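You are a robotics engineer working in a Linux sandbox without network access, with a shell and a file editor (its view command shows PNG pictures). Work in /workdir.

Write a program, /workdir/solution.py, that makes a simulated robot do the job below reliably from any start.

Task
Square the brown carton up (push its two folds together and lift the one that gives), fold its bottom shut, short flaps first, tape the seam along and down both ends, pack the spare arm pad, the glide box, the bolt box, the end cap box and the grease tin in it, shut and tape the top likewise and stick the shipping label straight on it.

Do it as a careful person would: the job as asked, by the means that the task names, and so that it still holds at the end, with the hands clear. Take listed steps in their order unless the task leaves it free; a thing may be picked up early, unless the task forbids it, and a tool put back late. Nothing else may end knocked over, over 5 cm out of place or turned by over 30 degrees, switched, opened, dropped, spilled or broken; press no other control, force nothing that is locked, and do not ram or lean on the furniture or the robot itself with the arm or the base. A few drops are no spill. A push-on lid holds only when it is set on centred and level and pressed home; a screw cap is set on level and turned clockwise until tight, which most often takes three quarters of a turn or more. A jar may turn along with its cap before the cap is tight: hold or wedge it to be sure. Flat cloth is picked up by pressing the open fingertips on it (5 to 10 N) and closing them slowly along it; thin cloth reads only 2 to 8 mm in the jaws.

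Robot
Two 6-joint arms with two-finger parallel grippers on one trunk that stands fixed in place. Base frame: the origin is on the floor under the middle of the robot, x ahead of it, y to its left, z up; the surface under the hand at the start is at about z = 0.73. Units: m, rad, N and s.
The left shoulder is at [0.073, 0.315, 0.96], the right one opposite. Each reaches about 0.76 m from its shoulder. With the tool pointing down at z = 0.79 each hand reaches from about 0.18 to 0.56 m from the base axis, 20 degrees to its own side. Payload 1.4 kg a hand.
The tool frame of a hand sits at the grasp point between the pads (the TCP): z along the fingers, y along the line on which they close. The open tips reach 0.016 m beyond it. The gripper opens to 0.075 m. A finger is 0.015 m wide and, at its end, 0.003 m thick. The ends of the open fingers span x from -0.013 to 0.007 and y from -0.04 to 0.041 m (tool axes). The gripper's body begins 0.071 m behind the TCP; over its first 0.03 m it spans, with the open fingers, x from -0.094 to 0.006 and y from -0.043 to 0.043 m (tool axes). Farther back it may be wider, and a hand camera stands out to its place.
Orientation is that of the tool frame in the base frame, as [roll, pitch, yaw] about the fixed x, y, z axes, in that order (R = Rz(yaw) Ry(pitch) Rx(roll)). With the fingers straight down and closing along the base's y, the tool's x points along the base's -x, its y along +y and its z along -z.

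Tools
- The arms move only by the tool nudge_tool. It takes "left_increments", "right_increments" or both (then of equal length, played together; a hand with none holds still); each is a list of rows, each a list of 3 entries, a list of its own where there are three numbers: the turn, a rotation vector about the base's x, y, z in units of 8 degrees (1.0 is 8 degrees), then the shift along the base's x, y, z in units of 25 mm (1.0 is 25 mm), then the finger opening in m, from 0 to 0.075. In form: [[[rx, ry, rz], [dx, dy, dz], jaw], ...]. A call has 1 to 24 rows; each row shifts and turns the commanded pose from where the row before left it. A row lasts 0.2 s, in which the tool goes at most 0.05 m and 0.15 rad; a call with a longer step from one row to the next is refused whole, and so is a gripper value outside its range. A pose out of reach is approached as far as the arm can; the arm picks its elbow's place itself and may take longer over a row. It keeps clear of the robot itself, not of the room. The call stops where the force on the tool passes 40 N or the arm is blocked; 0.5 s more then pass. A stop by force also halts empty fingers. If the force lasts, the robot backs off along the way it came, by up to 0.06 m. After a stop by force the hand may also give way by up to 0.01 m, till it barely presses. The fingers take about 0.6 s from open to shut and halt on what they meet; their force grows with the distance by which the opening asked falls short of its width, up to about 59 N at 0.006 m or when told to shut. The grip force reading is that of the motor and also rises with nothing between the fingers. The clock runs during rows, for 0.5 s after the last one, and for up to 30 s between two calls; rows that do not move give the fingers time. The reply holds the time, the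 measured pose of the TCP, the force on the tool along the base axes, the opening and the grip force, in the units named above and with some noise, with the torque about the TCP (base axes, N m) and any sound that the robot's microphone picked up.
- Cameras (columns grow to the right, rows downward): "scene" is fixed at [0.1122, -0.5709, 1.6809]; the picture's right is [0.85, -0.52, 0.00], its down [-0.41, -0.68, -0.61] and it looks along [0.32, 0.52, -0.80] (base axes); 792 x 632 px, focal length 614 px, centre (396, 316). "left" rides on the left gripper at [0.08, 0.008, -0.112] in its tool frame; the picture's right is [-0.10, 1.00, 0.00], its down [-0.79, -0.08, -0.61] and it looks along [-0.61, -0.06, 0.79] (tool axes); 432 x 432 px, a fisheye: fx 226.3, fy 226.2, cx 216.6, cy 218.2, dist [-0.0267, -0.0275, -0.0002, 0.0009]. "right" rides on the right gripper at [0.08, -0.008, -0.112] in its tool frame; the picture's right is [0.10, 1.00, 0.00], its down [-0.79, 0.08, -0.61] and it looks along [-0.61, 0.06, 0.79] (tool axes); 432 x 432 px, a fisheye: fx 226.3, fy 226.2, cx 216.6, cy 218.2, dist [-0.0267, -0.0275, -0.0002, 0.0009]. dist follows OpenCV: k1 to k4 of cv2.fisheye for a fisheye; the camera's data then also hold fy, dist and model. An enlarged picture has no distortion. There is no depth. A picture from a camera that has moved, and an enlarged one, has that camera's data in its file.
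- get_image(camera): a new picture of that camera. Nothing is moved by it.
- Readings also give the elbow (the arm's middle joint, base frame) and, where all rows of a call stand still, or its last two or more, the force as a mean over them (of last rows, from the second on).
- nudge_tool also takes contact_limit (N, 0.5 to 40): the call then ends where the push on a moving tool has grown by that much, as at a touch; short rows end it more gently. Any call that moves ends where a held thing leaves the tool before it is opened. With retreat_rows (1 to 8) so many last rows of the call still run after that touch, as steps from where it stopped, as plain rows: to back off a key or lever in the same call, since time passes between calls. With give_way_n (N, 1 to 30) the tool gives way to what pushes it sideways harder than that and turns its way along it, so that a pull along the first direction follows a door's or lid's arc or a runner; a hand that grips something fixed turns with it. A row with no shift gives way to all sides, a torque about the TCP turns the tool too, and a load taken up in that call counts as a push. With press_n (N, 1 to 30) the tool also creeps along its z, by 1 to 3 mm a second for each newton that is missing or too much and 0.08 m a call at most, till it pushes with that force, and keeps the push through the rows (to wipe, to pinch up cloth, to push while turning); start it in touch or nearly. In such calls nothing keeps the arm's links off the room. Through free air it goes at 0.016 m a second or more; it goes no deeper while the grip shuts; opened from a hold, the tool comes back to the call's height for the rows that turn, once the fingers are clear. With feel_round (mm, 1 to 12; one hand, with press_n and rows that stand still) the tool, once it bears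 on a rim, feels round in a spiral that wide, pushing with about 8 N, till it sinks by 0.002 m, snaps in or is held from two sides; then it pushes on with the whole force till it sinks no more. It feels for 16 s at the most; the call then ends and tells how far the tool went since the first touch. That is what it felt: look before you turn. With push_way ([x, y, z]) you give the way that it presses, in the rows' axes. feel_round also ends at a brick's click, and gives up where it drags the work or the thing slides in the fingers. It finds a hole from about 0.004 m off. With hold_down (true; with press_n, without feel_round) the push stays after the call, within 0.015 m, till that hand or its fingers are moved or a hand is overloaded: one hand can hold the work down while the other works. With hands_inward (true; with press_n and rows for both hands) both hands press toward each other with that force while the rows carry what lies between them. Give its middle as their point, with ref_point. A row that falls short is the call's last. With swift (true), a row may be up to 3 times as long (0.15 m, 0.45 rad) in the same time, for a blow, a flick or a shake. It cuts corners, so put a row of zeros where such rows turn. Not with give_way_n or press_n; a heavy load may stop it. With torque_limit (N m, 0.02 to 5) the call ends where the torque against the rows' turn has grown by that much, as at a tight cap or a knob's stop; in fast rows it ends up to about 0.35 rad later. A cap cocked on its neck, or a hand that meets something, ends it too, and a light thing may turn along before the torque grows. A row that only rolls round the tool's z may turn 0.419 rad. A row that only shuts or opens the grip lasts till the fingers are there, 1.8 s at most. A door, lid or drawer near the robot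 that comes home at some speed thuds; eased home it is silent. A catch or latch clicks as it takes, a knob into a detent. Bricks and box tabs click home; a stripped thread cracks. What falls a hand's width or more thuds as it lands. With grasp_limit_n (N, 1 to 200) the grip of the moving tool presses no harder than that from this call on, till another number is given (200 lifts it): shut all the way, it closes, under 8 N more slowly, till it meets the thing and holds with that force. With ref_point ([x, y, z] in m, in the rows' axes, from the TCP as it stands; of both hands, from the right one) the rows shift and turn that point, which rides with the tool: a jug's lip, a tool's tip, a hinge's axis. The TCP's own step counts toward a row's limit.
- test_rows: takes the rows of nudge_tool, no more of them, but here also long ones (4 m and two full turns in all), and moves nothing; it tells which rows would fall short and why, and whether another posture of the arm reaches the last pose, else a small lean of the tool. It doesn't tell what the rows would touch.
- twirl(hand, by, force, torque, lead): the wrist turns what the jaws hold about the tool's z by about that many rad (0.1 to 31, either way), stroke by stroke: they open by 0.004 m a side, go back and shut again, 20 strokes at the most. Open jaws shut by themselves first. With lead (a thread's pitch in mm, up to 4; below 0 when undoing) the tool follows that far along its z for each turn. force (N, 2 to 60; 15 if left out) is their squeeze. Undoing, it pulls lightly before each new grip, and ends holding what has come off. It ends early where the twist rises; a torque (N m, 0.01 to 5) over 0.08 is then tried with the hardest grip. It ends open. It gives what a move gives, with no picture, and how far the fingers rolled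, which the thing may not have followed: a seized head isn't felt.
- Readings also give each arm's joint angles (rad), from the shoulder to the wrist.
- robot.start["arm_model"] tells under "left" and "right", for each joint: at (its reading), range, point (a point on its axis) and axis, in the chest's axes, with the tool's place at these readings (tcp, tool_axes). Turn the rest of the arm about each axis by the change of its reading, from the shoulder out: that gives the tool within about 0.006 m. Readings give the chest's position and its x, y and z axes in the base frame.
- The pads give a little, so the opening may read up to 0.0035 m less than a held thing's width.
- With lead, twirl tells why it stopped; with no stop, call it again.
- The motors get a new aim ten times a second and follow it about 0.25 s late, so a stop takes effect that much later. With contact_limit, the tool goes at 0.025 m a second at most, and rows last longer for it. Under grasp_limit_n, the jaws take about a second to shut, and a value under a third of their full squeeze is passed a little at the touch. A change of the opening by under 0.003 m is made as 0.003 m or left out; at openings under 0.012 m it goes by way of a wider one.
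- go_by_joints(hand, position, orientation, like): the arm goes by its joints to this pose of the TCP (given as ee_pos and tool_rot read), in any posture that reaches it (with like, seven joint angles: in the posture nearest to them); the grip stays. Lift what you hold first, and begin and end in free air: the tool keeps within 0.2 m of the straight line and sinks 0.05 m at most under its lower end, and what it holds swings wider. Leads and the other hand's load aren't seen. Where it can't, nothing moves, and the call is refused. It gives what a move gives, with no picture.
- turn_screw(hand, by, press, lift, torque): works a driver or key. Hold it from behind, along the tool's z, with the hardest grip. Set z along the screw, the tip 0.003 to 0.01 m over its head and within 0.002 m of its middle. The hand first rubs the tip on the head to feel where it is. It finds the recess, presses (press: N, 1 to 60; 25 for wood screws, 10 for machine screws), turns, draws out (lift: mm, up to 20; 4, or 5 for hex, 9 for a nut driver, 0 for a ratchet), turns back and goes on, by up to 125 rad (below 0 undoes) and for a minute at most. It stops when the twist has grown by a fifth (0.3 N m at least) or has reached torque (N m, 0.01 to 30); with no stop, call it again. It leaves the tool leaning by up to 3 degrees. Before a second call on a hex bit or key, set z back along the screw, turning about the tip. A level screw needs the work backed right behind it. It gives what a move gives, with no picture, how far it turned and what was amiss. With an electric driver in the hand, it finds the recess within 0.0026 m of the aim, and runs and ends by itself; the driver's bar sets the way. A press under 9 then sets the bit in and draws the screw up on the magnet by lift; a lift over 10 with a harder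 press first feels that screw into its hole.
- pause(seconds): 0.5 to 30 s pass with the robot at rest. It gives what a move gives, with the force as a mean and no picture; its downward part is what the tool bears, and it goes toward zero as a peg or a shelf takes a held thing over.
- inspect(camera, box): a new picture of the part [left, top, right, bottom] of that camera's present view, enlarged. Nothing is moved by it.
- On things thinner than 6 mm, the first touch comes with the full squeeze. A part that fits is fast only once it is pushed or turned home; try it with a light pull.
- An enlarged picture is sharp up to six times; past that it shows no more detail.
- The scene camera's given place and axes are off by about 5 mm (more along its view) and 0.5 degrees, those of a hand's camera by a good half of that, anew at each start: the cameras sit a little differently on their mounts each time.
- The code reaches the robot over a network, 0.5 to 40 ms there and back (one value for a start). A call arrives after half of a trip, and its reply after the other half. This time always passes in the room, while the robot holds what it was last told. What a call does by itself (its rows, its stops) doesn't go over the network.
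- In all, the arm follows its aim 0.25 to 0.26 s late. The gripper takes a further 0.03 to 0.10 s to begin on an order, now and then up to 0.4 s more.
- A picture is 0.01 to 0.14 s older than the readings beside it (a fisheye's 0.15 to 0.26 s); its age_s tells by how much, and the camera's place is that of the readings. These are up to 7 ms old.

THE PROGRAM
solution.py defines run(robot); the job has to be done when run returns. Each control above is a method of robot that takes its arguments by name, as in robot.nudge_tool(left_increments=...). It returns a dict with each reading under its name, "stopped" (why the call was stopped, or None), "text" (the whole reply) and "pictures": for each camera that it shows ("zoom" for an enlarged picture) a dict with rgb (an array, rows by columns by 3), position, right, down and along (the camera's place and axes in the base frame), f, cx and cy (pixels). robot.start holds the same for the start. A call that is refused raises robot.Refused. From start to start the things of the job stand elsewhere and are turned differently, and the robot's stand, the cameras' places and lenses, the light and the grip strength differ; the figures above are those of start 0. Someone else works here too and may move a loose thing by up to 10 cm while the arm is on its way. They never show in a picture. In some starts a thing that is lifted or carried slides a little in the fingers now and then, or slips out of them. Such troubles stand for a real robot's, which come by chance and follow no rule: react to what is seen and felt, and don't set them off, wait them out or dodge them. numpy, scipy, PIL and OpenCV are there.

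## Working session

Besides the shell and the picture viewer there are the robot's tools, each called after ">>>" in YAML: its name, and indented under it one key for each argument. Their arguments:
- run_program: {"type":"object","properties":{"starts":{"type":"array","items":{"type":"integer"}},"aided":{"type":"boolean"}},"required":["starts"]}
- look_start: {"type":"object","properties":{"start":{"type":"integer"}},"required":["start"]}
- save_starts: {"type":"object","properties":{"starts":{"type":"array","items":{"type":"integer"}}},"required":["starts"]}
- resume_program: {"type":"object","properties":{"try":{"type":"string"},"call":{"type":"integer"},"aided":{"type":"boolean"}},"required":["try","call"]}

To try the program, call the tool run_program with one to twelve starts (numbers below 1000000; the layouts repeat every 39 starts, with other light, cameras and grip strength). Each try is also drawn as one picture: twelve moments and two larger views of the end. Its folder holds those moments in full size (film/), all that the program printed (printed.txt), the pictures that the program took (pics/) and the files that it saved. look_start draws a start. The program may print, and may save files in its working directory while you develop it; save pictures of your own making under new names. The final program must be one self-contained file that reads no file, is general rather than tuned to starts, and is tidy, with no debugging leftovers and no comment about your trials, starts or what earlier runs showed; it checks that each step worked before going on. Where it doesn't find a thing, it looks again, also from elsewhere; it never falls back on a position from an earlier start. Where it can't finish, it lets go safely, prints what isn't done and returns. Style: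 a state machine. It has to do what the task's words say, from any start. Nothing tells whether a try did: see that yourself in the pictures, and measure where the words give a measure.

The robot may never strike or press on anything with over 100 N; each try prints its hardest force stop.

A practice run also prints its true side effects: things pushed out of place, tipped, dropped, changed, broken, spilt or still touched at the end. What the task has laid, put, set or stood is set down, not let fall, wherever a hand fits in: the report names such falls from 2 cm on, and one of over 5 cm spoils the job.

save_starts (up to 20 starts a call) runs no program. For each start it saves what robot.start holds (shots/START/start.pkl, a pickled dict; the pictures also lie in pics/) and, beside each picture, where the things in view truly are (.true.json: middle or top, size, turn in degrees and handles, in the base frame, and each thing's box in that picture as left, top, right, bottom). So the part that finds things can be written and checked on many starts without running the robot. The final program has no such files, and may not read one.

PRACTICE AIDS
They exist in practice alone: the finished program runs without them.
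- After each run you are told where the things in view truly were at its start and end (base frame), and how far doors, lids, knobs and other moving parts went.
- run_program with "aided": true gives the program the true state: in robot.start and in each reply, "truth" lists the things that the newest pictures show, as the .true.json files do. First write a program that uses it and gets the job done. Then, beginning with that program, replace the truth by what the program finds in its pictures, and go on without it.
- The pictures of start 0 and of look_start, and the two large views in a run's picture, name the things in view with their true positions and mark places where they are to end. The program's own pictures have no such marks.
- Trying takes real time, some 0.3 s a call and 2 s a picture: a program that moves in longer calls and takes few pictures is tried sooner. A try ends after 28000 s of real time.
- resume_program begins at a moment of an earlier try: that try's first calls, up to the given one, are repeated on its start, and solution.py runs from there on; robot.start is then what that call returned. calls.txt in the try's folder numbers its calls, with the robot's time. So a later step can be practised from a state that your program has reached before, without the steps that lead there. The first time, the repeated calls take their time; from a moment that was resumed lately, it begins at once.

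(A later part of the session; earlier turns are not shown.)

```bash
cd /workdir && ls runs/084_start7 | head; cat runs/084_start7/log.txt | cut -c1-170 | head -40; cat dev/build.py; ls dev | tr '\n' ' '
```

```text
calls.txt
film
film.png
log.txt
marks.pkl
n0321_carton.pkl
pics
printed.txt
solution.py
321 carton met [0.56] at 0.425 -0.044 53 open 88 flaps 91/90/91/90 err [-1. 0.6 0.7] -0.8 tilt -0 open 87.7 bot 90/90/90/91 top 2/0/0/0
326    clasped l dp [-4 -4 -3] F [-5.3 -6.7 1.1] jaw 0.0
326    clasped r dp [5 1 1] F [5. 6.1 1.2] jaw 0.0
327    clasped T[0.425 -0.046 0.866] a[-0.00 -0.00 -1.00] b54 tilt 0 open 87.7 bot 90/90/90/91 top 2/0/0/0 F [-5 -7 1] [5 6 1]
329    lift T[0.428 -0.066 0.907] a[-0.32 0.38 -0.86] b42 tilt 30 open 87.7 bot 90/90/90/91 top 2/0/0/0 F [-7 -5 1] [5 4 2]
330    up l dp [-1 -8 -4] F [-6.9 -5.4 0.3] jaw 0.0
330    up r dp [-1 3 -1] F [4.9 4.8 0.8] jaw 0.0
331    t0 T[0.434 -0.071 0.929] a[-0.45 0.46 -0.76] b39 tilt 40 open 87.7 bot 90/90/90/91 top 2/0/0/0 F [-7 -5 0] [5 5 1]
333    t1 T[0.434 -0.071 0.929] a[-0.46 0.46 -0.76] b39 tilt 40 open 87.7 bot 90/90/90/91 top 2/0/0/0 F [-7 -5 1] [5 5 1]
335    t2 T[0.435 -0.071 0.929] a[-0.47 0.46 -0.75] b39 tilt 41 open 87.7 bot 90/90/90/91 top 2/0/0/0 F [-7 -5 1] [5 5 1]
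337    t3 T[0.435 -0.072 0.928] a[-0.48 0.47 -0.75] b39 tilt 42 open 87.7 bot 90/90/90/91 top 2/0/0/0 F [-7 -5 1] [5 5 1]
339    t4 T[0.439 -0.075 0.924] a[-0.57 0.55 -0.61] b36 tilt 52 open 87.7 bot 90/90/90/91 top 2/0/0/0 F [-7 -5 1] [5 5 0]
342    jiggle 10 T[0.408 -0.051 0.864] a[0.22 0.05 0.97] b-133 tilt -7 open 87.7 bot 90/90/90/91 top 2/0/0/0 F [-7 -5 2] [ 6 6 -1]
344    jiggle -10 T[0.411 -0.051 0.859] a[-0.04 0.09 1.00] b-129 tilt 5 open 87.7 bot 90/90/90/91 top 2/0/0/0 F [-5 -7 2] [4 5 1]
346    jiggle 10 T[0.410 -0.052 0.860] a[0.07 0.15 0.99] b-131 tilt 3 open 87.7 bot 90/90/90/91 top 2/0/0/0 F [-7 -6 2] [ 6 7 -1]
348    jiggle 0 T[0.409 -0.052 0.857] a[0.03 0.11 0.99] b-131 tilt 3 open 87.7 bot 90/90/90/90 top 2/0/0/0 F [-5 -6 3] [5 6 0]
348    up l dp [ -6 -4 -10] F [-5.4 -6.1 2.6] jaw 0.0
348    up r dp [0 4 3] F [ 5.4 5.6 -0.2] jaw 0.0
350    six T[0.410 -0.052 0.858] a[0.01 0.10 0.99] b-132 tilt 3 open 87.7 bot 90/90/90/90 top 2/0/0/0 F [-4 -3 2] [ 4 3 -1]
352    six T[0.411 -0.052 0.859] a[0.00 0.10 0.99] b-132 tilt 4 open 87.7 bot 90/90/90/90 top 2/0/0/0 F [-4 -3 2] [ 4 3 -1]
352    six l dp [-4 -3 -7] F [-3.7 -3.2 1.7] jaw 0.0
352    six r dp [0 4 3] F [ 3.8 2.7 -0.9] jaw 0.0
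352 == None t=471 rss 127
"""build.py final | build.py [stop=STATE] [resume=RUN:STATE] [NAME=python] [extra=file]"""
import sys,glob,pickle,base64,os
R='/workdir/'; args=dict(a.split('=',1) for a in sys.argv[1:] if '=' in a)
src=''.join(open(R+'src/%s.py'%f).read() for f in('head','geometry','shapes','body','vision','arms','eyes','poses','job') if os.path.exists(R+'src/%s.py'%f))
if 'final' in sys.argv: src=''.join(l for l in src.splitlines(True) if not l.rstrip().endswith('# dev'))
else:
    src+=open(R+'dev/common.py').read()+open(R+'dev/spy.py').read()+'STOP=%r\nSTATE=None\n'%args.pop('stop',None)
    if 'resume' in args:
        run,name=args.pop('resume').split(':'); run=glob.glob(R+'runs/%s*'%run)[0]; st=pickle.load(open(run+'/marks.pkl','rb'))[name]
        src+='STATE=pickle.loads(base64.b64decode(%r))\n'%base64.b64encode(pickle.dumps(st)); src+='array=np.array;METAS=%r\n'%{c:{k:v for k,v in p.items() if k!='rgb'}|{'shape':p['rgb'].shape} for c,p in pickle.load(open(R+'shots/%s/start.pkl'%run.split('start')[-1],'rb'))['pictures'].items()}; print('resume',os.path.basename(run),'call',st['n'])
    if 'extra' in args: src+=open(args.pop('extra')).read()
    src+=''.join('%s=%s\n'%kv for kv in args.items())
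compile(src,'solution.py','exec'); open(R+'solution.py','w').write(src)
body.py build.py cams.pkl carton.py common.py d1.py dd dry.py e1.py e10.py e11.py e12.py e13.py e14.py e15.py e16.py e17.py e2.py e3.py e4.py e5.py e6.py e7.py e8.py e9.py eye0.py f1.py fit1.py fit2.py g gun.py job0.py job1.py job2.py kin.py l lab.py layouts.py leaflets.pkl map.py mk.py montage.py o ov.py p pc q.py r rig0.py s1.py s2.py s3.py s4.py s5.py scan1.py scan10.py scan11.py scan2.py scan3.py scan4.py scan5.py scan6.py scan7.py scan8.py scan9.py spy.py sub.py t1.py t10.py t11.py t12.py t13.py t14.py t2.py t20.py t21.py t22.py t23.py t24.py t25.py t3.py t30.py t31.py t32.py t33.py t34.py t35.py t4.py t40.py t41.py t42.py t5.py t6.py t7.py t8.py t9.py tf truth.py v x_probe.py x_probe2.py x_probe3.py x_pull.py 
```

```bash
cd /workdir && tail -45 runs/084_start7/solution.py | cut -c1-200 | grep -v "^STATE\|^array"; cat dev/x_probe3.py | head -5; grep -n "mass\|weight" -r shots/7/*.json | head -3
```

```text
    if STATE:
        restore(job, STATE); SPY.n, SPY.gauge, SPY.box, state = STATE['n'], STATE['gauge'], STATE['box'], STATE['state']; SPY.truth = dict(STATE['truth'], **SPY.truth)
    return job, state
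_eyes_init = Eyes.__init__
def eyes_init(self, robot, arms):
    if STATE: robot.start['pictures'] = {c: dict(m, rgb=np.zeros(m['shape'], np.uint8)) for c, m in METAS.items()}
    _eyes_init(self, robot, arms)
Eyes.__init__ = eyes_init
def guarded(f):
    def g(*a, **k):
        try: return f(*a, **k)
        except Trouble: raise
        except Exception as e: log('DEVFAIL', f.__name__, repr(e)[:150]); return a[0] if f.__name__ == 'mark' else 0
    return g
note, say, peek, mark = map(guarded, (note, say, peek, mark))
ROLLERS = False
@guarded
def true_roller(centre):
    if not (ROLLERS and SPY.box): return
    A = SPY.job.arms; SPY.get_image(camera='scene'); t = SPY.truth['red tape gun']; G = A.pose('right') @ A['right'].held.pose
    c, h = vec(*t['centre']), vec(*t['handles'][0]); a, b = unit(G[:3, :3] @ vec(-0.094, -0.016, 0)), unit(SPY.gauge[:3, :3] @ (h - c))
    R = rot(np.cross(a, b)) @ G[:3, :3]; p = apply(SPY.gauge, c) + R @ ROLLER; K = SPY.gauge @ SPY.box[0]
    C = level(*K[:2, 3], heading(centre) + ((np.arctan2(K[1, 1], K[0, 1]) - np.arctan2(centre[1, 1], centre[0, 1]) + np.pi / 2) % np.pi - np.pi / 2), K[2, 3])
    log('     true roll', fmt((apply(inv(C), p) * 1000).round().astype(int)), 'gun err', fmt((centre[:3, :3].T @ (p - A.tip('right')) * 1000).round().astype(int)), 'swivel', fmt((centre[:3, :3].T @ np
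STOP=None
def turn_over(self):
        arms, eyes = self.arms, self.eyes
        grip, high = CREASES[0] + FLAP - PIVOT, 0.178
        goal = self.station()
        tips = self.clasp(grip, goal, high)
        place = eyes.carton.place
        arms.stay(3, pushes=self.inward(10)); say('clasped'); peek('clasped')
        arms.move({h: [tips(h, place, grip + 0.024), tips(h, goal, grip + 0.044, 0, 10)] for h in HANDS}, 0.012); peek('lift')
        arms.move({h: tips(h, goal, high, 0, 15) for h in HANDS}, 0.008); say('up')
        for k in range(5):
            peek('t%d' % k); arms.wait(1.5)
        for a in (10, -10, 10, 0):
            arms.move({h: tips(h, goal, high, 0, 15 + SIDE[h] * a) for h in HANDS}, 0.008); peek('jiggle %d' % a)
        say('up')
        arms.stay(3, pushes=self.inward(6)); peek('six'); arms.wait(1.5); peek('six'); say('six')
        return None
Job.turn_over = turn_over

def run(robot):
    job=Job(robot); spy(job,''); A=job.arms; rng=np.random.default_rng(int(robot.start['left_ee_pos'][0]*1e4))
    A.travel(dict(right=slanted('right',np.eye(4),(0.42,-0.2,1.0),20,0),left=slanted('left',np.eye(4),(0.3,0.6,0.98),14,0)),[])
    q0=inverse('right',A['right'].told)[0]; data=[]grep: shots/7/*.json: No such file or directory
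```

```bash
cd /workdir && cat src/body.py src/geometry.py; cat dev/pc; cat dev/o
```

```text
# ---------------------------------------------------------------- the robot's own shape

# Cuts through a finger: height along the tool's z, its far edge along x, its thickness.
FINGER = np.array([[0.016, -0.008, 0.003], [0.0, -0.014, 0.008], [-0.02, -0.034, 0.014], [-0.04, -0.056, 0.022],
                   [-0.055, -0.09, 0.028], [-0.07, -0.094, 0.028]])
FINGER_EDGE, OPEN_TIPS = 0.006, np.array([[0.005, -0.0403, TIP], [0.005, 0.0403, TIP]])
UPPER_BALLS, WRIST_BALLS, ARM_BALLS = 6, 13, 18


def chain(a, b, radius, count):
    """Balls (x, y, z, radius) in a row."""
    return np.column_stack([np.linspace(a, b, count), np.full(count, radius)])


def cover(part):
    """Balls that cover a longish part."""
    reach = (part.half[0] - 0.6 * part.half[1]) * X
    return moved(part.pose, chain(-reach, reach, 1.1 * part.half[1], 2 + int(part.half[0] / part.half[1])))


def moved(pose, balls):
    return np.column_stack([apply(pose, balls[:, :3]), balls[:, 3]])


PALM = np.vstack([chain((-0.044, 0, -0.166), (-0.044, 0, -0.11), 0.035, 3),
                  chain((0, 0, -0.1), (0.07, 0, -0.118), 0.012, 4), [[0.092, 0, -0.124, 0.022]]]
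                 + [chain((-0.078, y, -0.08), (-0.01, y, -0.08), 0.02, 4) for y in (-0.026, 0.026)])
FINGER_BALLS = np.vstack([chain((-0.002, 0, 0.008), (-0.01, 0, -0.05), 0.01, 5),
                          chain((-0.014, 0, -0.014), (-0.06, 0, -0.055), 0.012, 4)])


def ball_gap(some, others):
    return (np.linalg.norm(some[:, None, :3] - others[:, :3], axis=2) - some[:, 3:] - others[:, 3]).min()


def arm_balls(hand, q, jaw):
    """Balls that cover an arm from its shoulder to its fingertips."""
    T, p, axes = forward(hand, q)
    fingers = [FINGER_BALLS + [0, side * (jaw / 2 + 0.002), 0, 0] for side in (-1, 1)]
    return np.vstack([chain(p[1], p[2], 0.05, 6), chain(p[2], p[3], 0.045, 7), chain(p[3], p[4], 0.04, 3),
                      chain(p[4] + 0.04 * axes[4], p[4] + 0.068 * axes[4], 0.033, 2), moved(T, np.vstack([PALM] + fingers))])


def hand_hulls(jaw, margin):
    """Convex pieces of a hand in the tool's frame, grown by a margin."""
    def cut(z, xs, ys):
        return [(x, y, z) for x in xs for y in ys]

    hulls = [cut(-0.056, (-0.09, 0.008), (-0.052, 0, 0.052)) + cut(-0.1, (-0.09, 0.008), (-0.052, 0, 0.052)),
             cut(-0.09, (-0.07, -0.015), (-0.033, 0.033)) + cut(-0.17, (-0.07, -0.015), (-0.033, 0.033))]
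    for side in (-1, 1):
        cuts = [cut(z + margin, (far - margin, FINGER_EDGE + margin),
                    side * (jaw / 2 + vec(-margin, thick + margin))) for z, far, thick in FINGER]
        hulls += [a + b for a, b in zip(cuts, cuts[1:])]
    return [np.array(hull) for hull in hulls]
import re
from collections import Counter, namedtuple
from contextlib import suppress

import numpy as np
import cv2
from scipy.optimize import least_squares
from scipy.spatial.transform import Rotation

HANDS = ('left', 'right')
SIDE = {'left': 1, 'right': -1}
X, Y, Z = np.eye(3)
DEG = np.pi / 180
SHOULDER = {'left': np.array([0.06, 0.3, 0.96]), 'right': np.array([0.06, -0.3, 0.96])}
SHOULDER_OUT, UPPER_ARM, FOREARM, FOREARM_BEND = 0.02, 0.264, 0.2522, 0.2402
WRIST_LINK, HAND_LENGTH, FINGER_OFFSET, TIP = 0.074, 0.1662, 0.044, 0.016
JOINT_LOW = np.array([-2.5, -1.536, 0.035, -1.536, -1.536, -2.059])
JOINT_HIGH = np.array([2.5, 2.059, 3.054, 1.536, 1.536, 2.059])


def vec(*a):
    return np.array(a, float)


def unit(v):
    return np.asarray(v, float) / np.linalg.norm(v)


def rot(v):
    return cv2.Rodrigues(np.asarray(v, float))[0]


def rotvec(R):
    return Rotation.from_matrix(R).as_rotvec()


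def frame(R, p):
    T = np.eye(4)
    T[:3, :3], T[:3, 3] = R, p
    return T


def shift(*v):
    return frame(np.eye(3), vec(*v).ravel())


def turn(v, about=(0, 0, 0)):
    R = rot(v)
    return frame(R, np.asarray(about) - R @ about)


def inv(T):
    return frame(T[:3, :3].T, -T[:3, :3].T @ T[:3, 3])


def apply(T, P):
    return np.asarray(P, float) @ T[:3, :3].T + T[:3, 3]


def tool(p, z, x):
    """Tool frame at p with the fingers along z and the camera side toward x."""
    z = unit(z)
    x = unit(x - np.dot(x, z) * z)
    return frame(np.column_stack([x, np.cross(z, x), z]), p)


def blend(A, B, s):
    return frame(rot(s * rotvec(B[:3, :3] @ A[:3, :3].T)) @ A[:3, :3], A[:3, 3] + s * (B[:3, 3] - A[:3, 3]))


def forward(hand, q):
    """Tool frame, and a point and an axis for each joint."""
    e, n = vec(np.cos(q[0]), np.sin(q[0]), 0), vec(-np.sin(q[0]), np.cos(q[0]), 0)
    way = lambda a: np.sin(a) * e + np.cos(a) * Z
    shoulder = SHOULDER[hand] + SHOULDER_OUT * e
    elbow = shoulder + UPPER_ARM * way(q[1])
    wrist = elbow + FOREARM * way(q[1] + q[2] - FOREARM_BEND)
    d, m = way(q[1] + q[2] + q[3]), way(q[1] + q[2] + q[3] + np.pi / 2)
    knuckle = wrist + WRIST_LINK * d
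    z = np.cos(q[4]) * d + np.sin(q[4]) * n
    y = np.cos(q[4]) * n - np.sin(q[4]) * d
    x, y = np.cos(q[5]) * m + np.sin(q[5]) * y, np.cos(q[5]) * y - np.sin(q[5]) * m
    T = frame(np.column_stack([x, y, z]), knuckle + HAND_LENGTH * z + FINGER_OFFSET * x)
    return T, np.array([SHOULDER[hand], shoulder, elbow, wrist, knuckle, knuckle]), np.array([Z, n, n, n, -m, z])


def inverse(hand, T):
    """Joint angles for a tool frame, and their margin to the nearest limit (below 0: out of reach)."""
    x, z = T[:3, 0], T[:3, 2]
    k = T[:3, 3] - HAND_LENGTH * z - FINGER_OFFSET * x - SHOULDER[hand]
    pan = np.arctan2(k[1], k[0])
    e, n = vec(np.cos(pan), np.sin(pan), 0), vec(-np.sin(pan), np.cos(pan), 0)
    side = np.arcsin(np.clip(z @ n, -1, 1))
    pitch = (np.arctan2(z @ e, z[2]) + 1.0) % (2 * np.pi) - 1.0
    d, m = np.sin(pitch) * e + np.cos(pitch) * Z, np.cos(pitch) * e - np.sin(pitch) * Z
    roll = np.arctan2(x @ (np.cos(side) * n - np.sin(side) * d), x @ m)
    r, h = k @ e - SHOULDER_OUT - WRIST_LINK * np.sin(pitch), k[2] - WRIST_LINK * np.cos(pitch)
    c = (r * r + h * h - UPPER_ARM ** 2 - FOREARM ** 2) / (2 * UPPER_ARM * FOREARM)
    bend = np.arccos(np.clip(c, -1, 1))
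    lift = np.arctan2(r, h) - np.arctan2(FOREARM * np.sin(bend), UPPER_ARM + FOREARM * np.cos(bend))
    q = vec(pan, lift, bend + FOREARM_BEND, pitch - lift - bend - FOREARM_BEND, side, roll)
    return q, min((q - JOINT_LOW).min(), (JOINT_HIGH - q).min(), 2.5 * (0.985 - c))


def read_pose(reply, hand):
    return frame(Rotation.from_euler('xyz', reply[hand + '_tool_rot']).as_matrix(), reply[hand + '_ee_pos'])


def pieces_between(A, B, length, angle):
    """In how many pieces the way between two poses must be cut to keep each within a length and an angle."""
    longest = max(np.linalg.norm((B - A)[:3, 3]) / length, np.linalg.norm(rotvec(B[:3, :3] @ A[:3, :3].T)) / angle)
    return max(1, int(np.ceil(longest - 1e-6)))


def poke(p, z, x=-X):
    """Tool frame with the fingertips at p."""
    return tool(np.asarray(p) - TIP * unit(z), z, x)


def raised(pose, height):
    return shift(0, 0, height) @ pose
#!/usr/bin/env python3
# pc RUN size cols call call ...: sheet of the pictures taken at these calls
exec(open('/workdir/dev/lab.py').read())
run='/workdir/runs/'+sys.argv[1]; s=int(sys.argv[2]); ims=[]
calls=[int(l.split()[0]) for l in open(run+'/calls.txt') if l.split()[0].isdigit() and l.split()[3] in('get_image','inspect')]
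files=sorted(glob.glob(run+'/pics/*.png'),key=lambda f:int(os.path.basename(f).split('_')[0]));
files=files[len(files)-len(calls):] if len(files)>=len(calls) else files
calls=calls[len(calls)-len(files):]
for n in sys.argv[4:]:
    f=files[int(np.argmin(np.abs(np.array(calls)-int(n))))]; i=cv2.imread(f); i=cv2.resize(i,None,fx=s/max(i.shape),fy=s/max(i.shape),interpolation=cv2.INTER_AREA); cv2.putText(i,n+' '+os.path.basename(f),(3,14),0,.5,(0,255,255)); ims.append(i)
sheet(ims,int(sys.argv[3]))
#!/usr/bin/env python3
# o size cols RUN/nNNNN[:plain] ...: what was found, over the pictures of a note
__name__='x'
exec(open('/workdir/dev/t14.py').read())
ims=[]; s=int(sys.argv[1])
for a in sys.argv[3:]:
    a,_,o=a.partition(':'); f=sorted(glob.glob('/workdir/runs/'+a+'*.pkl'))[-1]; j,V,st=state_at(f); d=pickle.load(open(f,'rb'))
    name=d['thing'][0] if d['thing'] else 'carton'
    parts=[] if 'p' in o else placed(d['thing'][1],SHAPES[name]) if d['thing'] else Carton(*d['found']).parts()
    for k,v in enumerate(V):
        if any(c.isdigit() for c in o) and str(k) not in o: continue
        im=draw2(v,v.rgb,parts,j.eyes.parts(name)); ims.append(cv2.resize(im,None,fx=s/max(im.shape),fy=s/max(im.shape),interpolation=cv2.INTER_AREA))
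sheet(ims,int(sys.argv[2]))
```

```bash
cd /workdir && grep -h "TROUBLE" runs/08[135]_start*/log.txt -H | sed -E 's/runs\///; s/\/log.txt//; s/ T\[.*//' | grep -v "doesn't give" | cut -c1-200
```

```text
081_start0:310    TROUBLE tape the tape didn't stick all the way
081_start0:781    TROUBLE tape the tape didn't stick all the way
081_start1:371    TROUBLE fetch_board the order board didn't follow
081_start1:539    TROUBLE return_board the order board didn't follow
081_start1:727    TROUBLE tape the tape didn't stick all the way
081_start1:832    TROUBLE tape the tape didn't stick all the way
081_start1:937    TROUBLE tape the tape didn't stick all the way
081_start1:1041    TROUBLE tape the tape didn't stick all the way
081_start13:97    TROUBLE squeeze the carton didn't give
081_start13:420    TROUBLE fetch_board the order board didn't follow
081_start13:449    TROUBLE fetch_board the order board didn't follow
081_start13:768    TROUBLE tape the tape didn't stick all the way
081_start13:872    TROUBLE tape the tape didn't stick all the way
081_start13:978    TROUBLE tape the tape didn't stick all the way
081_start18:643    TROUBLE tape the tape didn't stick all the way
081_start2:310    TROUBLE tape the tape didn't stick all the way
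081_start2:420    TROUBLE tape the tape didn't stick all the way
081_start2:524    TROUBLE tape the tape didn't stick all the way
081_start2:1007    TROUBLE tape the tape didn't stick all the way
081_start7:102    TROUBLE squeeze the carton didn't give
081_start7:192    TROUBLE stand_up a hand fell short of its place
081_start7:197    TROUBLE recover a hand fell short of its place
081_start7:202    TROUBLE recover a hand fell short of its place
081_start7:207    TROUBLE recover a hand fell short of its place
081_start7:212    TROUBLE recover a hand fell short of its place
081_start7:217    TROUBLE give_up a hand fell short of its place
083_start12:218    TROUBLE fold_short the carton has been moved
083_start12:226    TROUBLE fold_short a hand can't reach its place
083_start12:234    TROUBLE fold_short a hand can't reach its place
083_start15:511    TROUBLE pack something is in the way of the grease tin
083_start19:379    TROUBLE pack something is in the way of the spare arm pad
083_start7:380    TROUBLE pack stopped in row 4 (left hand): the force on the tool passed its limit at 48 N (the readings are from after the stop); the commanded pose is now the measured one
083_start7:406    TROUBLE pack stopped in row 3 (left hand): the arm was blocked (hand on something outside); the commanded pose is now the measured one
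083_start7:424    TROUBLE pack stopped in row 6 (left hand): the force on the tool passed its limit at 45 N (the readings are from after the stop); the commanded pose is now the measured one
083_start7:442    TROUBLE pack stopped in row 6 (left hand): the force on the tool passed its limit at 45 N (the readings are from after the stop); the commanded pose is now the measured one
085_start12:117    TROUBLE squeeze the carton didn't give
085_start12:169    TROUBLE squeeze stopped in row 3 (right hand): the force on the tool passed its limit at 40 N (the readings are from after the stop); the commanded pose is now the measured one
085_start14:103    TROUBLE squeeze the carton didn't give
085_start14:299    TROUBLE tape stopped in row 9 (right hand): the held thing left the tool; the commanded pose is now the measured one
085_start3:298    TROUBLE tape the roller left the seam
085_start3:539    TROUBLE pack can't see the glide box in the carton
085_start3:577    TROUBLE pack can't make out the glide box
085_start3:591    TROUBLE recover can't make out the glide box
085_start3:605    TROUBLE recover can't make out the glide box
085_start3:619    TROUBLE recover can't make out the glide box
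085_start3:633    TROUBLE recover can't make out the glide box
085_start4:49    TROUBLE turn_gun the gun doesn't lie where it was set
085_start4:268    TROUBLE tape stopped in row 5 (right hand): the held thing left the tool; the commanded pose is now the measured one
085_start4:526    TROUBLE pack the jaws missed the end cap box
085_start4:547    TROUBLE pack the jaws missed the end cap box
085_start4:570    TROUBLE pack the jaws missed the end cap box
085_start4:596    TROUBLE pack the jaws missed the end cap box
085_start8:100    TROUBLE squeeze the carton didn't give
085_start8:677    TROUBLE tape stopped in row 3 (right hand): the held thing left the tool; the commanded pose is now the measured one
085_start8:696    TROUBLE recover can't make out the gun
085_start8:710    TROUBLE recover can't make out the gun
085_start8:729    TROUBLE lay_gun can't make out the gun
085_start8:743    TROUBLE recover can't make out the gun
085_start8:757    TROUBLE recover can't make out the gun
085_start8:771    TROUBLE recover can't make out the gun
085_start8:790    TROUBLE lay_gun a hand can't reach its place
085_start8:801    TROUBLE lay_gun can't make out the gun
085_start8:814    TROUBLE recover can't make out the gun
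085_start8:828    TROUBLE recover can't make out the gun
085_start8:842    TROUBLE recover can't make out the gun
085_start8:856    TROUBLE recover can't make out the gun
```

```bash
cd /workdir && cat src/eyes.py
```

```text
# ---------------------------------------------------------------- knowing where things are

ITEMS = ('spare arm pad', 'glide box', 'bolt box', 'end cap box', 'grease tin')
CAMERAS = ('scene',) + HANDS
STRAY_SIGMA = vec(0.007, 0.005, 0.004, 0.05, 0.02, 0.04, 0.003, 0.004, 0.002)
SCENE_SIGMA, MOUNT_SIGMA = vec(0.005, 0.005, 0.008, 0.009, 0.009, 0.009), vec(0.002, 0.002, 0.004, 0.005, 0.005, 0.005)
WRIST_LEVER = 0.21
FLAT = 2 * DEG
SPREADS, NEAR_SPREADS = (12, 9, 6, 4, 3, 2, 1.5, 1.3), (12, 9, 6, 4, 3, 3)
WELL_MET, BARELY_MET, HARDLY_MET = 0.45, 0.25, 0.18

Held = namedtuple('Held', 'name pose balls weight')


class Eyes:
    """Keeps the places of the carton and the other things, and brings them up to date from pictures."""

    def __init__(self, robot, arms):
        self.robot, self.arms = robot, arms
        self.mount = {camera: np.zeros(6) for camera in CAMERAS}
        self.likely = {camera: (np.zeros(6), MOUNT_SIGMA if camera in HANDS else SCENE_SIGMA) for camera in CAMERAS}
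        self.fitting = {hand: inv(read_pose(robot.start, hand)) @ View(robot.start['pictures'][hand]).pose for hand in HANDS}
        self.scene = View(robot.start['pictures']['scene'])
        self.grey, self.things, self.load, self.missing = {}, {}, {}, set()
        self.carton, self.leaflet = None, []

    def camera_pose(self, view, stray, mount):
        if view.camera == 'scene':
            return nudged(view.pose_told, mount)
        return nudged(self.arms[view.camera].true_pose(view.angles, stray) @ self.fitting[view.camera], mount)

    def look(self, *cameras):
        return [self.view_of(camera, self.robot.get_image(camera=camera)['pictures'][camera]) for camera in cameras]

    def overlook(self, point, radius):
        """The fixed camera's enlarged picture of what lies round a point."""
        size = vec(*self.scene.free.shape[::-1])
        half = np.minimum(radius * self.scene.focal / np.linalg.norm(point - self.scene.pose[:3, 3]), size / 2 - 1)
        middle = np.clip(self.scene.project(point)[0], half, size - half)
        corners = np.r_[middle - half, middle + half].astype(int).tolist()
        return [self.view_of('scene', self.robot.inspect(camera='scene', box=corners)['pictures']['zoom'])]

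    def view_of(self, camera, picture):
        """A picture with its camera's true pose, its colours balanced and the arms masked."""
        view = View(picture)
        view.camera, view.pose_told, stray = camera, view.pose, None
        if camera in HANDS:
            view.angles, stray = inverse(camera, view.pose @ inv(self.fitting[camera]))[0], self.arms[camera].stray
        view.pose = self.camera_pose(view, stray, self.mount[camera])
        view.trust = min(1.0, (700 / view.focal[0]) ** 1.5)
        for hand in HANDS:
            angles, jaw = self.arms.read(hand), self.arms.opening(hand)
            balls = self.arms[hand].balls(angles, jaw, False)
            view.hide_balls(balls[:WRIST_BALLS] if hand == camera else balls, 0.008)
            for hull in hand_hulls(jaw, 0.0025) if hand == camera else ():
                view.hide(apply(self.arms.pose(hand), hull))
        if camera not in self.grey:
            self.grey[camera] = view.table_grey()
        view.tints -= self.grey[camera]
        return view

    def parts(self, *but):
        """All that is known to be there, the held things too, but for those named."""
        poses = dict(self.things)
        poses.update({name: self.carton.place @ pose for name, pose in self.load.items() if 'carton' not in but})
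        poses.update({arm.held.name: self.arms.pose(arm.hand) @ arm.held.pose for arm in self.arms.arm.values() if arm.held})
        parts = [part for name, pose in poses.items() if name not in but for part in placed(pose, SHAPES[name])]
        return parts + (self.carton.parts() if self.carton and 'carton' not in but else [])

    @staticmethod
    def hunt(shape, guess, views, reach, swing):
        """The pose near a guess at which a shape lies best over its colours, and its score."""
        sectors, found = int(np.ceil(swing / 0.4)) or 1, []
        for yaw in np.linspace(-swing, swing, 2 * sectors + 1)[1::2]:
            pose = slid(guess, (0, 0, yaw))
            move, score = search(placed(pose, shape), pose[:3, 3], views, reach, swing / sectors)
            found.append((slid(pose, move), score))
        return max(found, key=lambda pair: pair[1])

    def first_look(self, views):
        """Finds the carton and the boards roughly, each in the picture that shows it best."""
        flat = Carton(np.eye(4), LYING, FLAT, np.zeros(4))
        wanted = {'carton': (flat.parts(), level(0.45, 0.08, 0), 0.22, 0.8),
                  'order board': (SHAPES['order board'], level(0.52, 0.36, 0), 0.22, 0.6),
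                  'packing board': (SHAPES['packing board'], level(0.52, -0.38, 0), 0.22, 0.6)}
        for name, (shape, guess, reach, swing) in wanted.items():
            found = [(self.hunt(shape, guess, [view], reach, swing), view.camera) for view in views]
            (pose, score), _ = max(found, key=lambda one: one[0][1] * (1.5 if one[1] == 'scene' else 1))
            if score < 0.15:
                raise Trouble(f"can't see the {name}")
            self.things[name] = pose
        self.carton = flat._replace(place=self.things.pop('carton'))

    def find_small_things(self, views):
        """Finds what lies on the two boards."""
        order, packing = (raised(self.things[name], BOARD) for name in ('order board', 'packing board'))
        wanted = {name: (SHAPES[name], order, 0 if SHAPES[name][0].disc else np.pi / 2) for name in ITEMS}
        wanted['gun'] = (SHAPES['gun'], raised(packing, GUN_HEIGHT), 0.8)
        wanted['feeder'] = (SHAPES['feeder'] + placed(LABEL_ON_FEEDER, SHAPES['label']), packing, 0.8)
        for name, (shape, guess, swing) in wanted.items():
            self.things[name], score = self.hunt(shape, guess, views, 0.18, swing)
            if score < 0.05:
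                raise Trouble(f"can't see the {name}")
        self.things['label'] = self.things['feeder'] @ LABEL_ON_FEEDER

    def find_leaflet(self, clearest, views):
        """Finds the leaflet that stands behind the carton, if there is one."""
        guess, _ = self.hunt(DRAWINGS, level(0.73, 0, 0), clearest, 0.22, 0.4)
        pose, met = self.adjust(LEAFLET, guess, (0.015, 0.015, 0, 0, 0, 0.12), views)
        note('leaflet', met=met, at=list(pose[:2, 3]), turn=heading(pose) / DEG)  # dev
        self.leaflet = placed(pose, LEAFLET) if met > BARELY_MET else []

    def sight_fingertips(self, hand, views):
        """Learns where a hand's camera sits from where the open fingertips show: they stay dark in all its pictures."""
        views, seen = [view for view in views if view.camera == hand], []
        light = np.max([np.exp(view.tints[..., 2]) for view in views], 0)
        for u, v in views[0].project(OPEN_TIPS, self.fitting[hand]).astype(int) - 20:
            patch = cv2.resize(light[v:v + 40, u:u + 40], None, fx=4, fy=4, interpolation=cv2.INTER_CUBIC)
            blobs = cv2.connectedComponents((patch < np.percentile(patch, (3, 60)).mean()).astype(np.uint8))[1]
            rows, columns = np.nonzero(blobs == np.bincount(blobs[-1], blobs[-1] > 0).argmax())
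            seen.append((u + (columns[rows < rows.min() + 8].mean() - 1.5) / 4, v + rows.min() / 4 - 0.5))

        def misfit(x):
            return np.r_[(views[0].project(OPEN_TIPS, nudged(self.fitting[hand], x * MOUNT_SIGMA)) - seen).ravel() / 0.3, x]

        best = least_squares(misfit, np.zeros(6))
        if best.cost < 25:
            self.likely[hand] = (best.x * MOUNT_SIGMA, MOUNT_SIGMA * (0.1, 0.1, 0.1, 1, 1, 1))

    def calibrate(self, views, spreads):
        """Fits the strays of the arms, the mounts of the cameras and the places of all things to the pictures."""
        names, carton = list(self.things), self.carton.parts()

        def unpack(x):
            strays = dict(zip(HANDS, x[:18].reshape(2, 9) + np.outer(x[[3, 12]], WRIST_LEVER * np.eye(9)[6])))
            return strays, dict(zip(CAMERAS, x[18:36].reshape(3, 6))), x[36:].reshape(-1, 3)

        def build(x):
            strays, mounts, moves = unpack(x)
            parts = placed(slid(self.carton.place, moves[0]) @ inv(self.carton.place), carton)
            for name, move in zip(names, moves[1:]):
                parts += placed(slid(self.things[name], move), SHAPES[name])
            return parts, [self.camera_pose(view, strays.get(view.camera), mounts[view.camera]) for view in views]

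        strays = [self.arms[hand].stray - self.arms[hand].stray[3] * WRIST_LEVER * np.eye(9)[6] for hand in HANDS]
        x = np.concatenate(strays + [self.mount[camera] for camera in CAMERAS] + [np.zeros(3 + 3 * len(names))])
        likely, sigma = np.hstack([(0 * STRAY_SIGMA, STRAY_SIGMA)] * 2 + [self.likely[camera] for camera in CAMERAS]
                                  + [((0, 0, 0), (0.03, 0.03, 0.1))] * (1 + len(names)))
        x, met = fit(build, x, sigma, views, spreads=spreads, spacing=0.015, likely=likely)
        strays, self.mount, moves = unpack(x)
        self.carton = self.carton._replace(place=slid(self.carton.place, moves[0]))
        self.things = {name: slid(self.things[name], move) for name, move in zip(names, moves[1:])}
        for hand in HANDS:
            self.arms[hand].set_stray(strays[hand])
        for view in views:
            view.pose = self.camera_pose(view, strays.get(view.camera), self.mount[view.camera])
        return met

    def fit_carton(self, guess, views, opening, flaps):
        """The carton near a guess that agrees best with the pictures; opening and flaps tell how unsure those are."""
        def carton(x):
            return Carton(slid(guess.place, x), guess.stance, guess.opening + x[3], guess.flaps + x[4:])

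        sigma = np.r_[0.02, 0.02, 0.1, opening, np.ones(4) * flaps] + 1e-5
        x, met = fit(lambda x: (carton(x).parts(), [view.pose for view in views]), np.zeros(8), sigma, views,
                     self.parts('carton'), SPREADS)
        return carton(x), met

    def find_carton(self, views, guesses=None, opening=0.0, flaps=0.02):
        """Brings the carton up to date, looking farther round if it isn't where it was thought to be."""
        guesses = guesses or [self.carton]
        found = [self.fit_carton(guess, views, opening, flaps) for guess in guesses]
        if max(met for _, met in found) < WELL_MET:
            for guess in guesses:
                place, _ = self.hunt(placed(inv(guess.place), guess.parts()), guess.place, views, 0.13, 0.8)
                found.append(self.fit_carton(guess._replace(place=place), views, opening, flaps))
        carton, met = max(found, key=lambda pair: pair[1])
        note('carton', met=[m for _, m in found], carton=carton, views=views)  # dev
        if met < BARELY_MET:
            raise Trouble("can't make out the carton")
        self.carton = carton
        return carton

    def tape_on_top(self, views):
        """Whether the standing carton's taped end is up; if it isn't, the pictures show its inside there."""
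        seam = apply(raised(self.carton.place, 2 * CREASES[0] + FLAP + CARD), np.linspace(-0.1 * Y, 0.1 * Y, 40))
        tints = np.vstack([tints[free] for tints, free in (view.sample(view.project(seam)) for view in views)])
        return 2 * likeness(tints, AMBER).sum() > likeness(tints, BROWN).sum()

    def adjust(self, shape, pose, sigma, views, but=None, spreads=SPREADS):
        """The pose near a guess at which a shape agrees best with the pictures; sigma goes by the guess's own axes."""
        cameras = [view.pose for view in views]
        x, met = fit(lambda x: (placed(nudged(pose, x), shape), cameras), np.zeros(6), np.add(sigma, 1e-5), views,
                     self.parts(but), spreads, 0.006)
        return nudged(pose, x), met

    def find(self, name, views, sure=True, reach=0.13):
        """Brings a thing's place up to date, looking farther round if it isn't where it was thought to be."""
        shape, guess, sigma = SHAPES[name], self.things[name], (0.015, 0.015, 0.002, 0, 0, 0.12)
        found = [self.adjust(shape, guess, sigma, views, name)]
        if found[0][1] < WELL_MET or not sure:
            guess, _ = self.hunt(shape, guess, views, reach, {'grease tin': 0, 'gun': np.pi}.get(name, np.pi / 2))
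            found.append(self.adjust(shape, guess, np.add(sigma, [0, 0, 0.006, 0, 0, 0]), views, name))
        pose, met = max(found, key=lambda pair: pair[1])
        note('find', met=[m for _, m in found], thing=(name, pose), views=views)  # dev
        if met < BARELY_MET:
            self.missing.add(name)
            raise Trouble(f"can't make out the {name}")
        self.missing.discard(name)
        self.things[name] = pose
        return pose

    def find_held(self, hand, views):
        """Brings up to date how a thing sits in the jaws: it may have slid or swivelled between them."""
        arm, tool_pose = self.arms[hand], self.arms.pose(hand)
        held, found = arm.held, []
        for swivel in (0, -0.18, 0.18, -0.4, 0.4):
            found.append(self.adjust(placed(held.pose, SHAPES[held.name]), tool_pose @ turn(swivel * Y),
                                     (0.008, 0.002, 0.008, 0.02, 0.1, 0.02), views, held.name, NEAR_SPREADS))
            if found[0][1] >= WELL_MET:
                break
        moved_tool, met = max(found, key=lambda pair: pair[1])
        note('held', met=[m for _, m in found], thing=(held.name, moved_tool @ held.pose), views=views, moved=(inv(tool_pose) @ moved_tool)[:3, 3] * 1000, turned=rotvec((inv(tool_pose) @ moved_tool)[:3, :3]) / DEG)  # dev
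        if met >= HARDLY_MET:
            arm.held = held._replace(pose=inv(tool_pose) @ moved_tool @ held.pose)
        return met >= HARDLY_MET
```

```bash
cd /workdir && X="haul" dev/g 085_start8 '^6[4-9][0-9] |^66' 190 | awk '$1>=640 && $1<=735' | tail -42; echo; dev/g 085_start14 '^28[0-9]' 190 | awk '$1<=345'; echo; dev/g 085_start4 '.' 190 | awk '($1>=24 && $1<=80) || ($1>=250 && $1<=310)' | cut -c1-170
```

```text
641    stroke 90 90 tips 94 94 reach 61 62 T[0.454 -0.043 0.782] b-129 tilt 0 open 88.6 bot 90/90/90/90 top 90/90/90/94 F [ 1 -2 -7] [ 0 0 -5]
646 carton met [0.62] at 0.455 -0.040 50 open 91 flaps 55/92/54/88 err [0.5 2.6 0.6] -0.7 tilt 0 open 88.6 bot 90/90/90/90 top 53/88/53/94
646 == tape t=890
651 find met [0.57] gun at 0.415 -0.451 0.774 48 err 1.5 -1.3 2.5 mm -0.1 deg
652    down75 r dp [ 0 2 -4] F [-0.6 -0.5 1.6] jaw 74.8
655    down75 r dp [ 1 -1 3] F [ 0. 0. -0.3] jaw 74.8
658    grip r dp [ 0 1 -3] F [-0.4 -0.2 1.3] jaw 21.7
664 held met [0.54] moved [-3.6 -1.4 23.4] turned [ -0. -10.5 -0.5] gun at 0.643 -0.148 0.944 42 err -4.5 -2.6 2.4 mm 8.5 deg
664 carton met [0.65] at 0.454 -0.041 51 open 91 flaps 54/92/52/87 err [-0.4 1.2 0.7] 0.2 tilt -0 open 88.6 bot 90/90/90/90 top 53/88/53/94
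671 held met [0.60] moved [-0.5 0.1 4.1] turned [0.4 1.4 0.1] gun at 0.644 -0.146 0.942 40 err -2.4 -2.1 1.6 mm 6.1 deg
671 carton met [0.57] at 0.453 -0.041 50 open 91 flaps 91/90/91/90 err [-0.8 1.6 0.6] -0.4 tilt 0 open 88.6 bot 90/90/90/90 top 90/90/90/94
675   roll to [-136 3] off [-2 6 -1] steer [0 0 0] F [0.3 2.7 0.1] extra 0.00 heard 
676    ! nudge_tool {'stopped': 'stopped in row 3 (right hand): the held thing left the tool; the commanded pose is now the measured one', 'stopped in row 3 (right hand)': 'the held thing le
677    TROUBLE tape stopped in row 3 (right hand): the held thing left the tool; the commanded pose is now the measured one T[0.454 -0.043 0.782] b-129 tilt 0 open 88.6 bot 90/90/90/90 top 9
677 == recover t=936
695 find met [0.05 0.18] gun at 0.751 -0.090 0.760 -23 err 103.7 54.3 -180.3 mm -57.2 deg
696    TROUBLE recover can't make out the gun T[0.454 -0.043 0.782] b-129 tilt 0 open 88.6 bot 90/90/90/90 top 53/88/53/94 F [0 0 0] [0 0 1]
696 == recover t=957
709 find met [0.05 0.19] gun at 0.759 -0.085 0.762 -23 err 111.9 58.6 -178.4 mm -57.1 deg
710    TROUBLE recover can't make out the gun T[0.454 -0.043 0.782] b-129 tilt 0 open 88.6 bot 90/90/90/90 top 53/88/53/94 F [ 0 0 -1] [0 0 1]
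710 == recover t=983
723 find met [0.04 0.25] gun at 0.797 -0.049 0.761 -97 err 149.8 95.3 -179.4 mm 48.7 deg
726 carton met [0.61] at 0.454 -0.042 50 open 91 flaps 89/90/88/90 err [-0.6 1.2 0.6] -0.3 tilt 0 open 88.6 bot 90/90/90/90 top 53/88/53/94
726 == lay_gun t=1010
728 find met [0.24 0.24] gun at 0.797 -0.046 0.760 -96 err 150.3 98.1 -179.6 mm 49.3 deg
729    TROUBLE lay_gun can't make out the gun T[0.454 -0.043 0.782] b-129 tilt 0 open 88.6 bot 90/90/90/90 top 53/88/53/94 F [0 0 0] [-1 -1 3]
729 == recover t=1010

280    stroke 90 90 tips 93 94 reach 63 60 T[0.437 -0.014 0.866] b53 tilt 0 open 88.1 bot 90/94/90/91 F [ 1 -1 -7] [ 1 0 -5]
285 carton met [0.54] at 0.438 -0.012 53 open 89 flaps 53/88/54/88 err [1.3 2.5 0.7] -0.2 tilt -0 open 88.0 bot 53/94/53/89
285 == tape t=397
290 find met [0.73] gun at 0.450 -0.474 0.772 47 err 2.0 -2.6 1.2 mm -0.6 deg
298    ! nudge_tool {'stopped': 'stopped in row 9 (right hand): the held thing left the tool; the commanded pose is now the measured one', 'stopped in row 9 (right hand)': 'the held thing le
299    TROUBLE tape stopped in row 9 (right hand): the held thing left the tool; the commanded pose is now the measured one T[0.437 -0.015 0.866] b54 tilt 0 open 88.0 bot 53/94/53/89 F [0 0 
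299 == recover t=422
317 find met [0.12 0.69] gun at 0.485 -0.466 0.772 62 err -2.0 -1.7 1.2 mm 0.1 deg
320 carton met [0.64] at 0.437 -0.013 54 open 89 flaps 53/87/54/89 err [0.5 1.2 0.6] 0.2 tilt -0 open 88.0 bot 53/94/53/89
320 == lay_gun t=443
322 find met [0.58] gun at 0.487 -0.466 0.773 62 err -0.5 -1.9 1.7 mm 0.3 deg
325 find met [0.76] gun at 0.490 -0.467 0.773 62 err 2.5 -2.5 2.2 mm -0.5 deg
335 held met [0.53] moved [ 0.9 -0.6 -2.6] turned [ 0.1 -6.9 -0.6] gun at 0.461 -0.483 0.808 48 err 3.0 -3.2 5.8 mm 0.8 deg
339    set r dp [ 1 -1 7] F [ 0.7 0.4 -2.8] jaw 21.8
343 find met [0.57] gun at 0.468 -0.481 0.774 46 err 1.8 -1.6 2.6 mm 0.5 deg
345 carton met [0.69] at 0.437 -0.014 53 open 89 flaps 55/87/54/89 err [-0. 0.7 0.9] -0.2 tilt 0 open 88.0 bot 53/94/53/89
345 == tape t=481

24 survey met 0.69 gauge  -2.4   1.1  -0.2 mm  0.0 deg | spare -2 1 -1 | glide -1 2 -0 | bolt  -1 0 0 | end c -1 1 -1 | greas -2 2 0 | label -1 1 0 | order -2 2 -0 | gun 
24 leaflet met 0.61 at [0.73 -0.05] turn -2.03
24 == turn_gun t=33 rss 295
26 find met [0.54] gun at 0.504 -0.361 0.771 6 err -1.0 -1.5 -0.4 mm 0.6 deg
29 find met [0.47] gun at 0.506 -0.360 0.771 6 err 0.3 -0.4 0.2 mm 0.5 deg
40 held met [0.52] moved [-1.6 0.4 -1.4] turned [-0. 0.5 -0.2] gun at 0.401 -0.486 0.838 43 err 0.4 -1.2 1.2 mm 0.5 deg
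44    set r dp [21 -2 11] F [-2.3 -0.8 -3.7] jaw 21.6
48 find met [0.46] gun at 0.404 -0.466 0.771 36 err -0.1 -1.8 0.5 mm 1.1 deg
49    TROUBLE turn_gun the gun doesn't lie where it was set T[0.426 -0.055 0.737] a[0.96 -0.28 -0.00] b-16 tilt 0 open 2.0 bot 0/0/0/-0 top ?/0/0/-0 F [ 1 -1 -5] [ 1 -1 -
49 == recover t=82
57 carton met [0.69] at 0.451 0.028 -16 open 2 flaps -3/1/4/0 err [ 1.4 1.1 -0.1] -0.3 tilt 0 open 2.0 bot 0/0/0/-0 top ?/0/0/-0
57 == turn_gun t=91 rss 295
59 find met [0.60] gun at 0.404 -0.464 0.771 36 err -0.6 0.2 0.4 mm 1.0 deg
62 find met [0.50] gun at 0.408 -0.465 0.773 35 err 3.7 -0.5 1.9 mm -0.0 deg
73 held met [0.39 0.42 0.29 0.13 0.19] moved [ 1.3 -1.4 -5.7] turned [ 0. -5.5 -0.6] gun at 0.385 -0.484 0.821 43 err 1.5 0.7 3.3 mm 0.3 deg
77    set r dp [ 0 -1 9] F [ 1.1 -0.1 -1.8] jaw 21.6
250    stroke 90 90 tips 95 93 reach 61 59 T[0.429 -0.035 0.866] b53 tilt 0 open 87.8 bot 90/90/90/98 F [-1 0 -5] [ 1 1 -5]
255 carton met [0.58] at 0.427 -0.033 52 open 89 flaps 55/89/55/89 err [-0.7 2.8 0.8] -0.7 tilt 0 open 88.2 bot 53/89/54/98
255 == tape t=358
260 find met [0.49] gun at 0.388 -0.485 0.773 40 err 2.2 1.1 1.9 mm 0.1 deg
267    ! nudge_tool {'stopped': 'stopped in row 5 (right hand): the held thing left the tool; the commanded pose is now the measured one', 'stopped in row 5 (right hand)'
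268    TROUBLE tape stopped in row 5 (right hand): the held thing left the tool; the commanded pose is now the measured one T[0.428 -0.035 0.866] b53 tilt -0 open 88.2 bo
268 == recover t=381
283 find met [0.56 0.57] gun at 0.393 -0.500 0.773 48 err -0.9 0.3 2.1 mm 1.0 deg
286 carton met [0.67] at 0.427 -0.035 53 open 89 flaps 53/89/54/89 err [-0.6 0.8 0.9] -0.1 tilt 0 open 88.2 bot 53/89/54/98
286 == lay_gun t=398
288 find met [0.65] gun at 0.393 -0.500 0.774 48 err -0.9 0.2 2.5 mm 1.1 deg
290 carton met [0.59] at 0.426 -0.035 53 open 89 flaps 52/90/54/89 err [-1.5 0.7 0.9] 0.1 tilt 0 open 88.2 bot 53/89/54/98
290 == tape t=398
294 find met [0.46] gun at 0.397 -0.499 0.774 47 err 3.2 1.0 2.8 mm 0.1 deg
306 held met [0.64] moved [ 1.5 -1.4 3.7] turned [ 0.3 -2.2 -0.6] gun at 0.602 -0.159 1.020 8 err 2.7 2.5 1.6 mm -32.6 deg
306 carton met [0.60] at 0.428 -0.034 53 open 89 flaps 54/89/53/88 err [0.1 1.8 0.8] 0.0 tilt 0 open 88.2 bot 53/89/54/98
```

```bash
cd /workdir && dev/pc 085_start8 480 3 663 670 677 686 690 694
```

```text
(no output)
```

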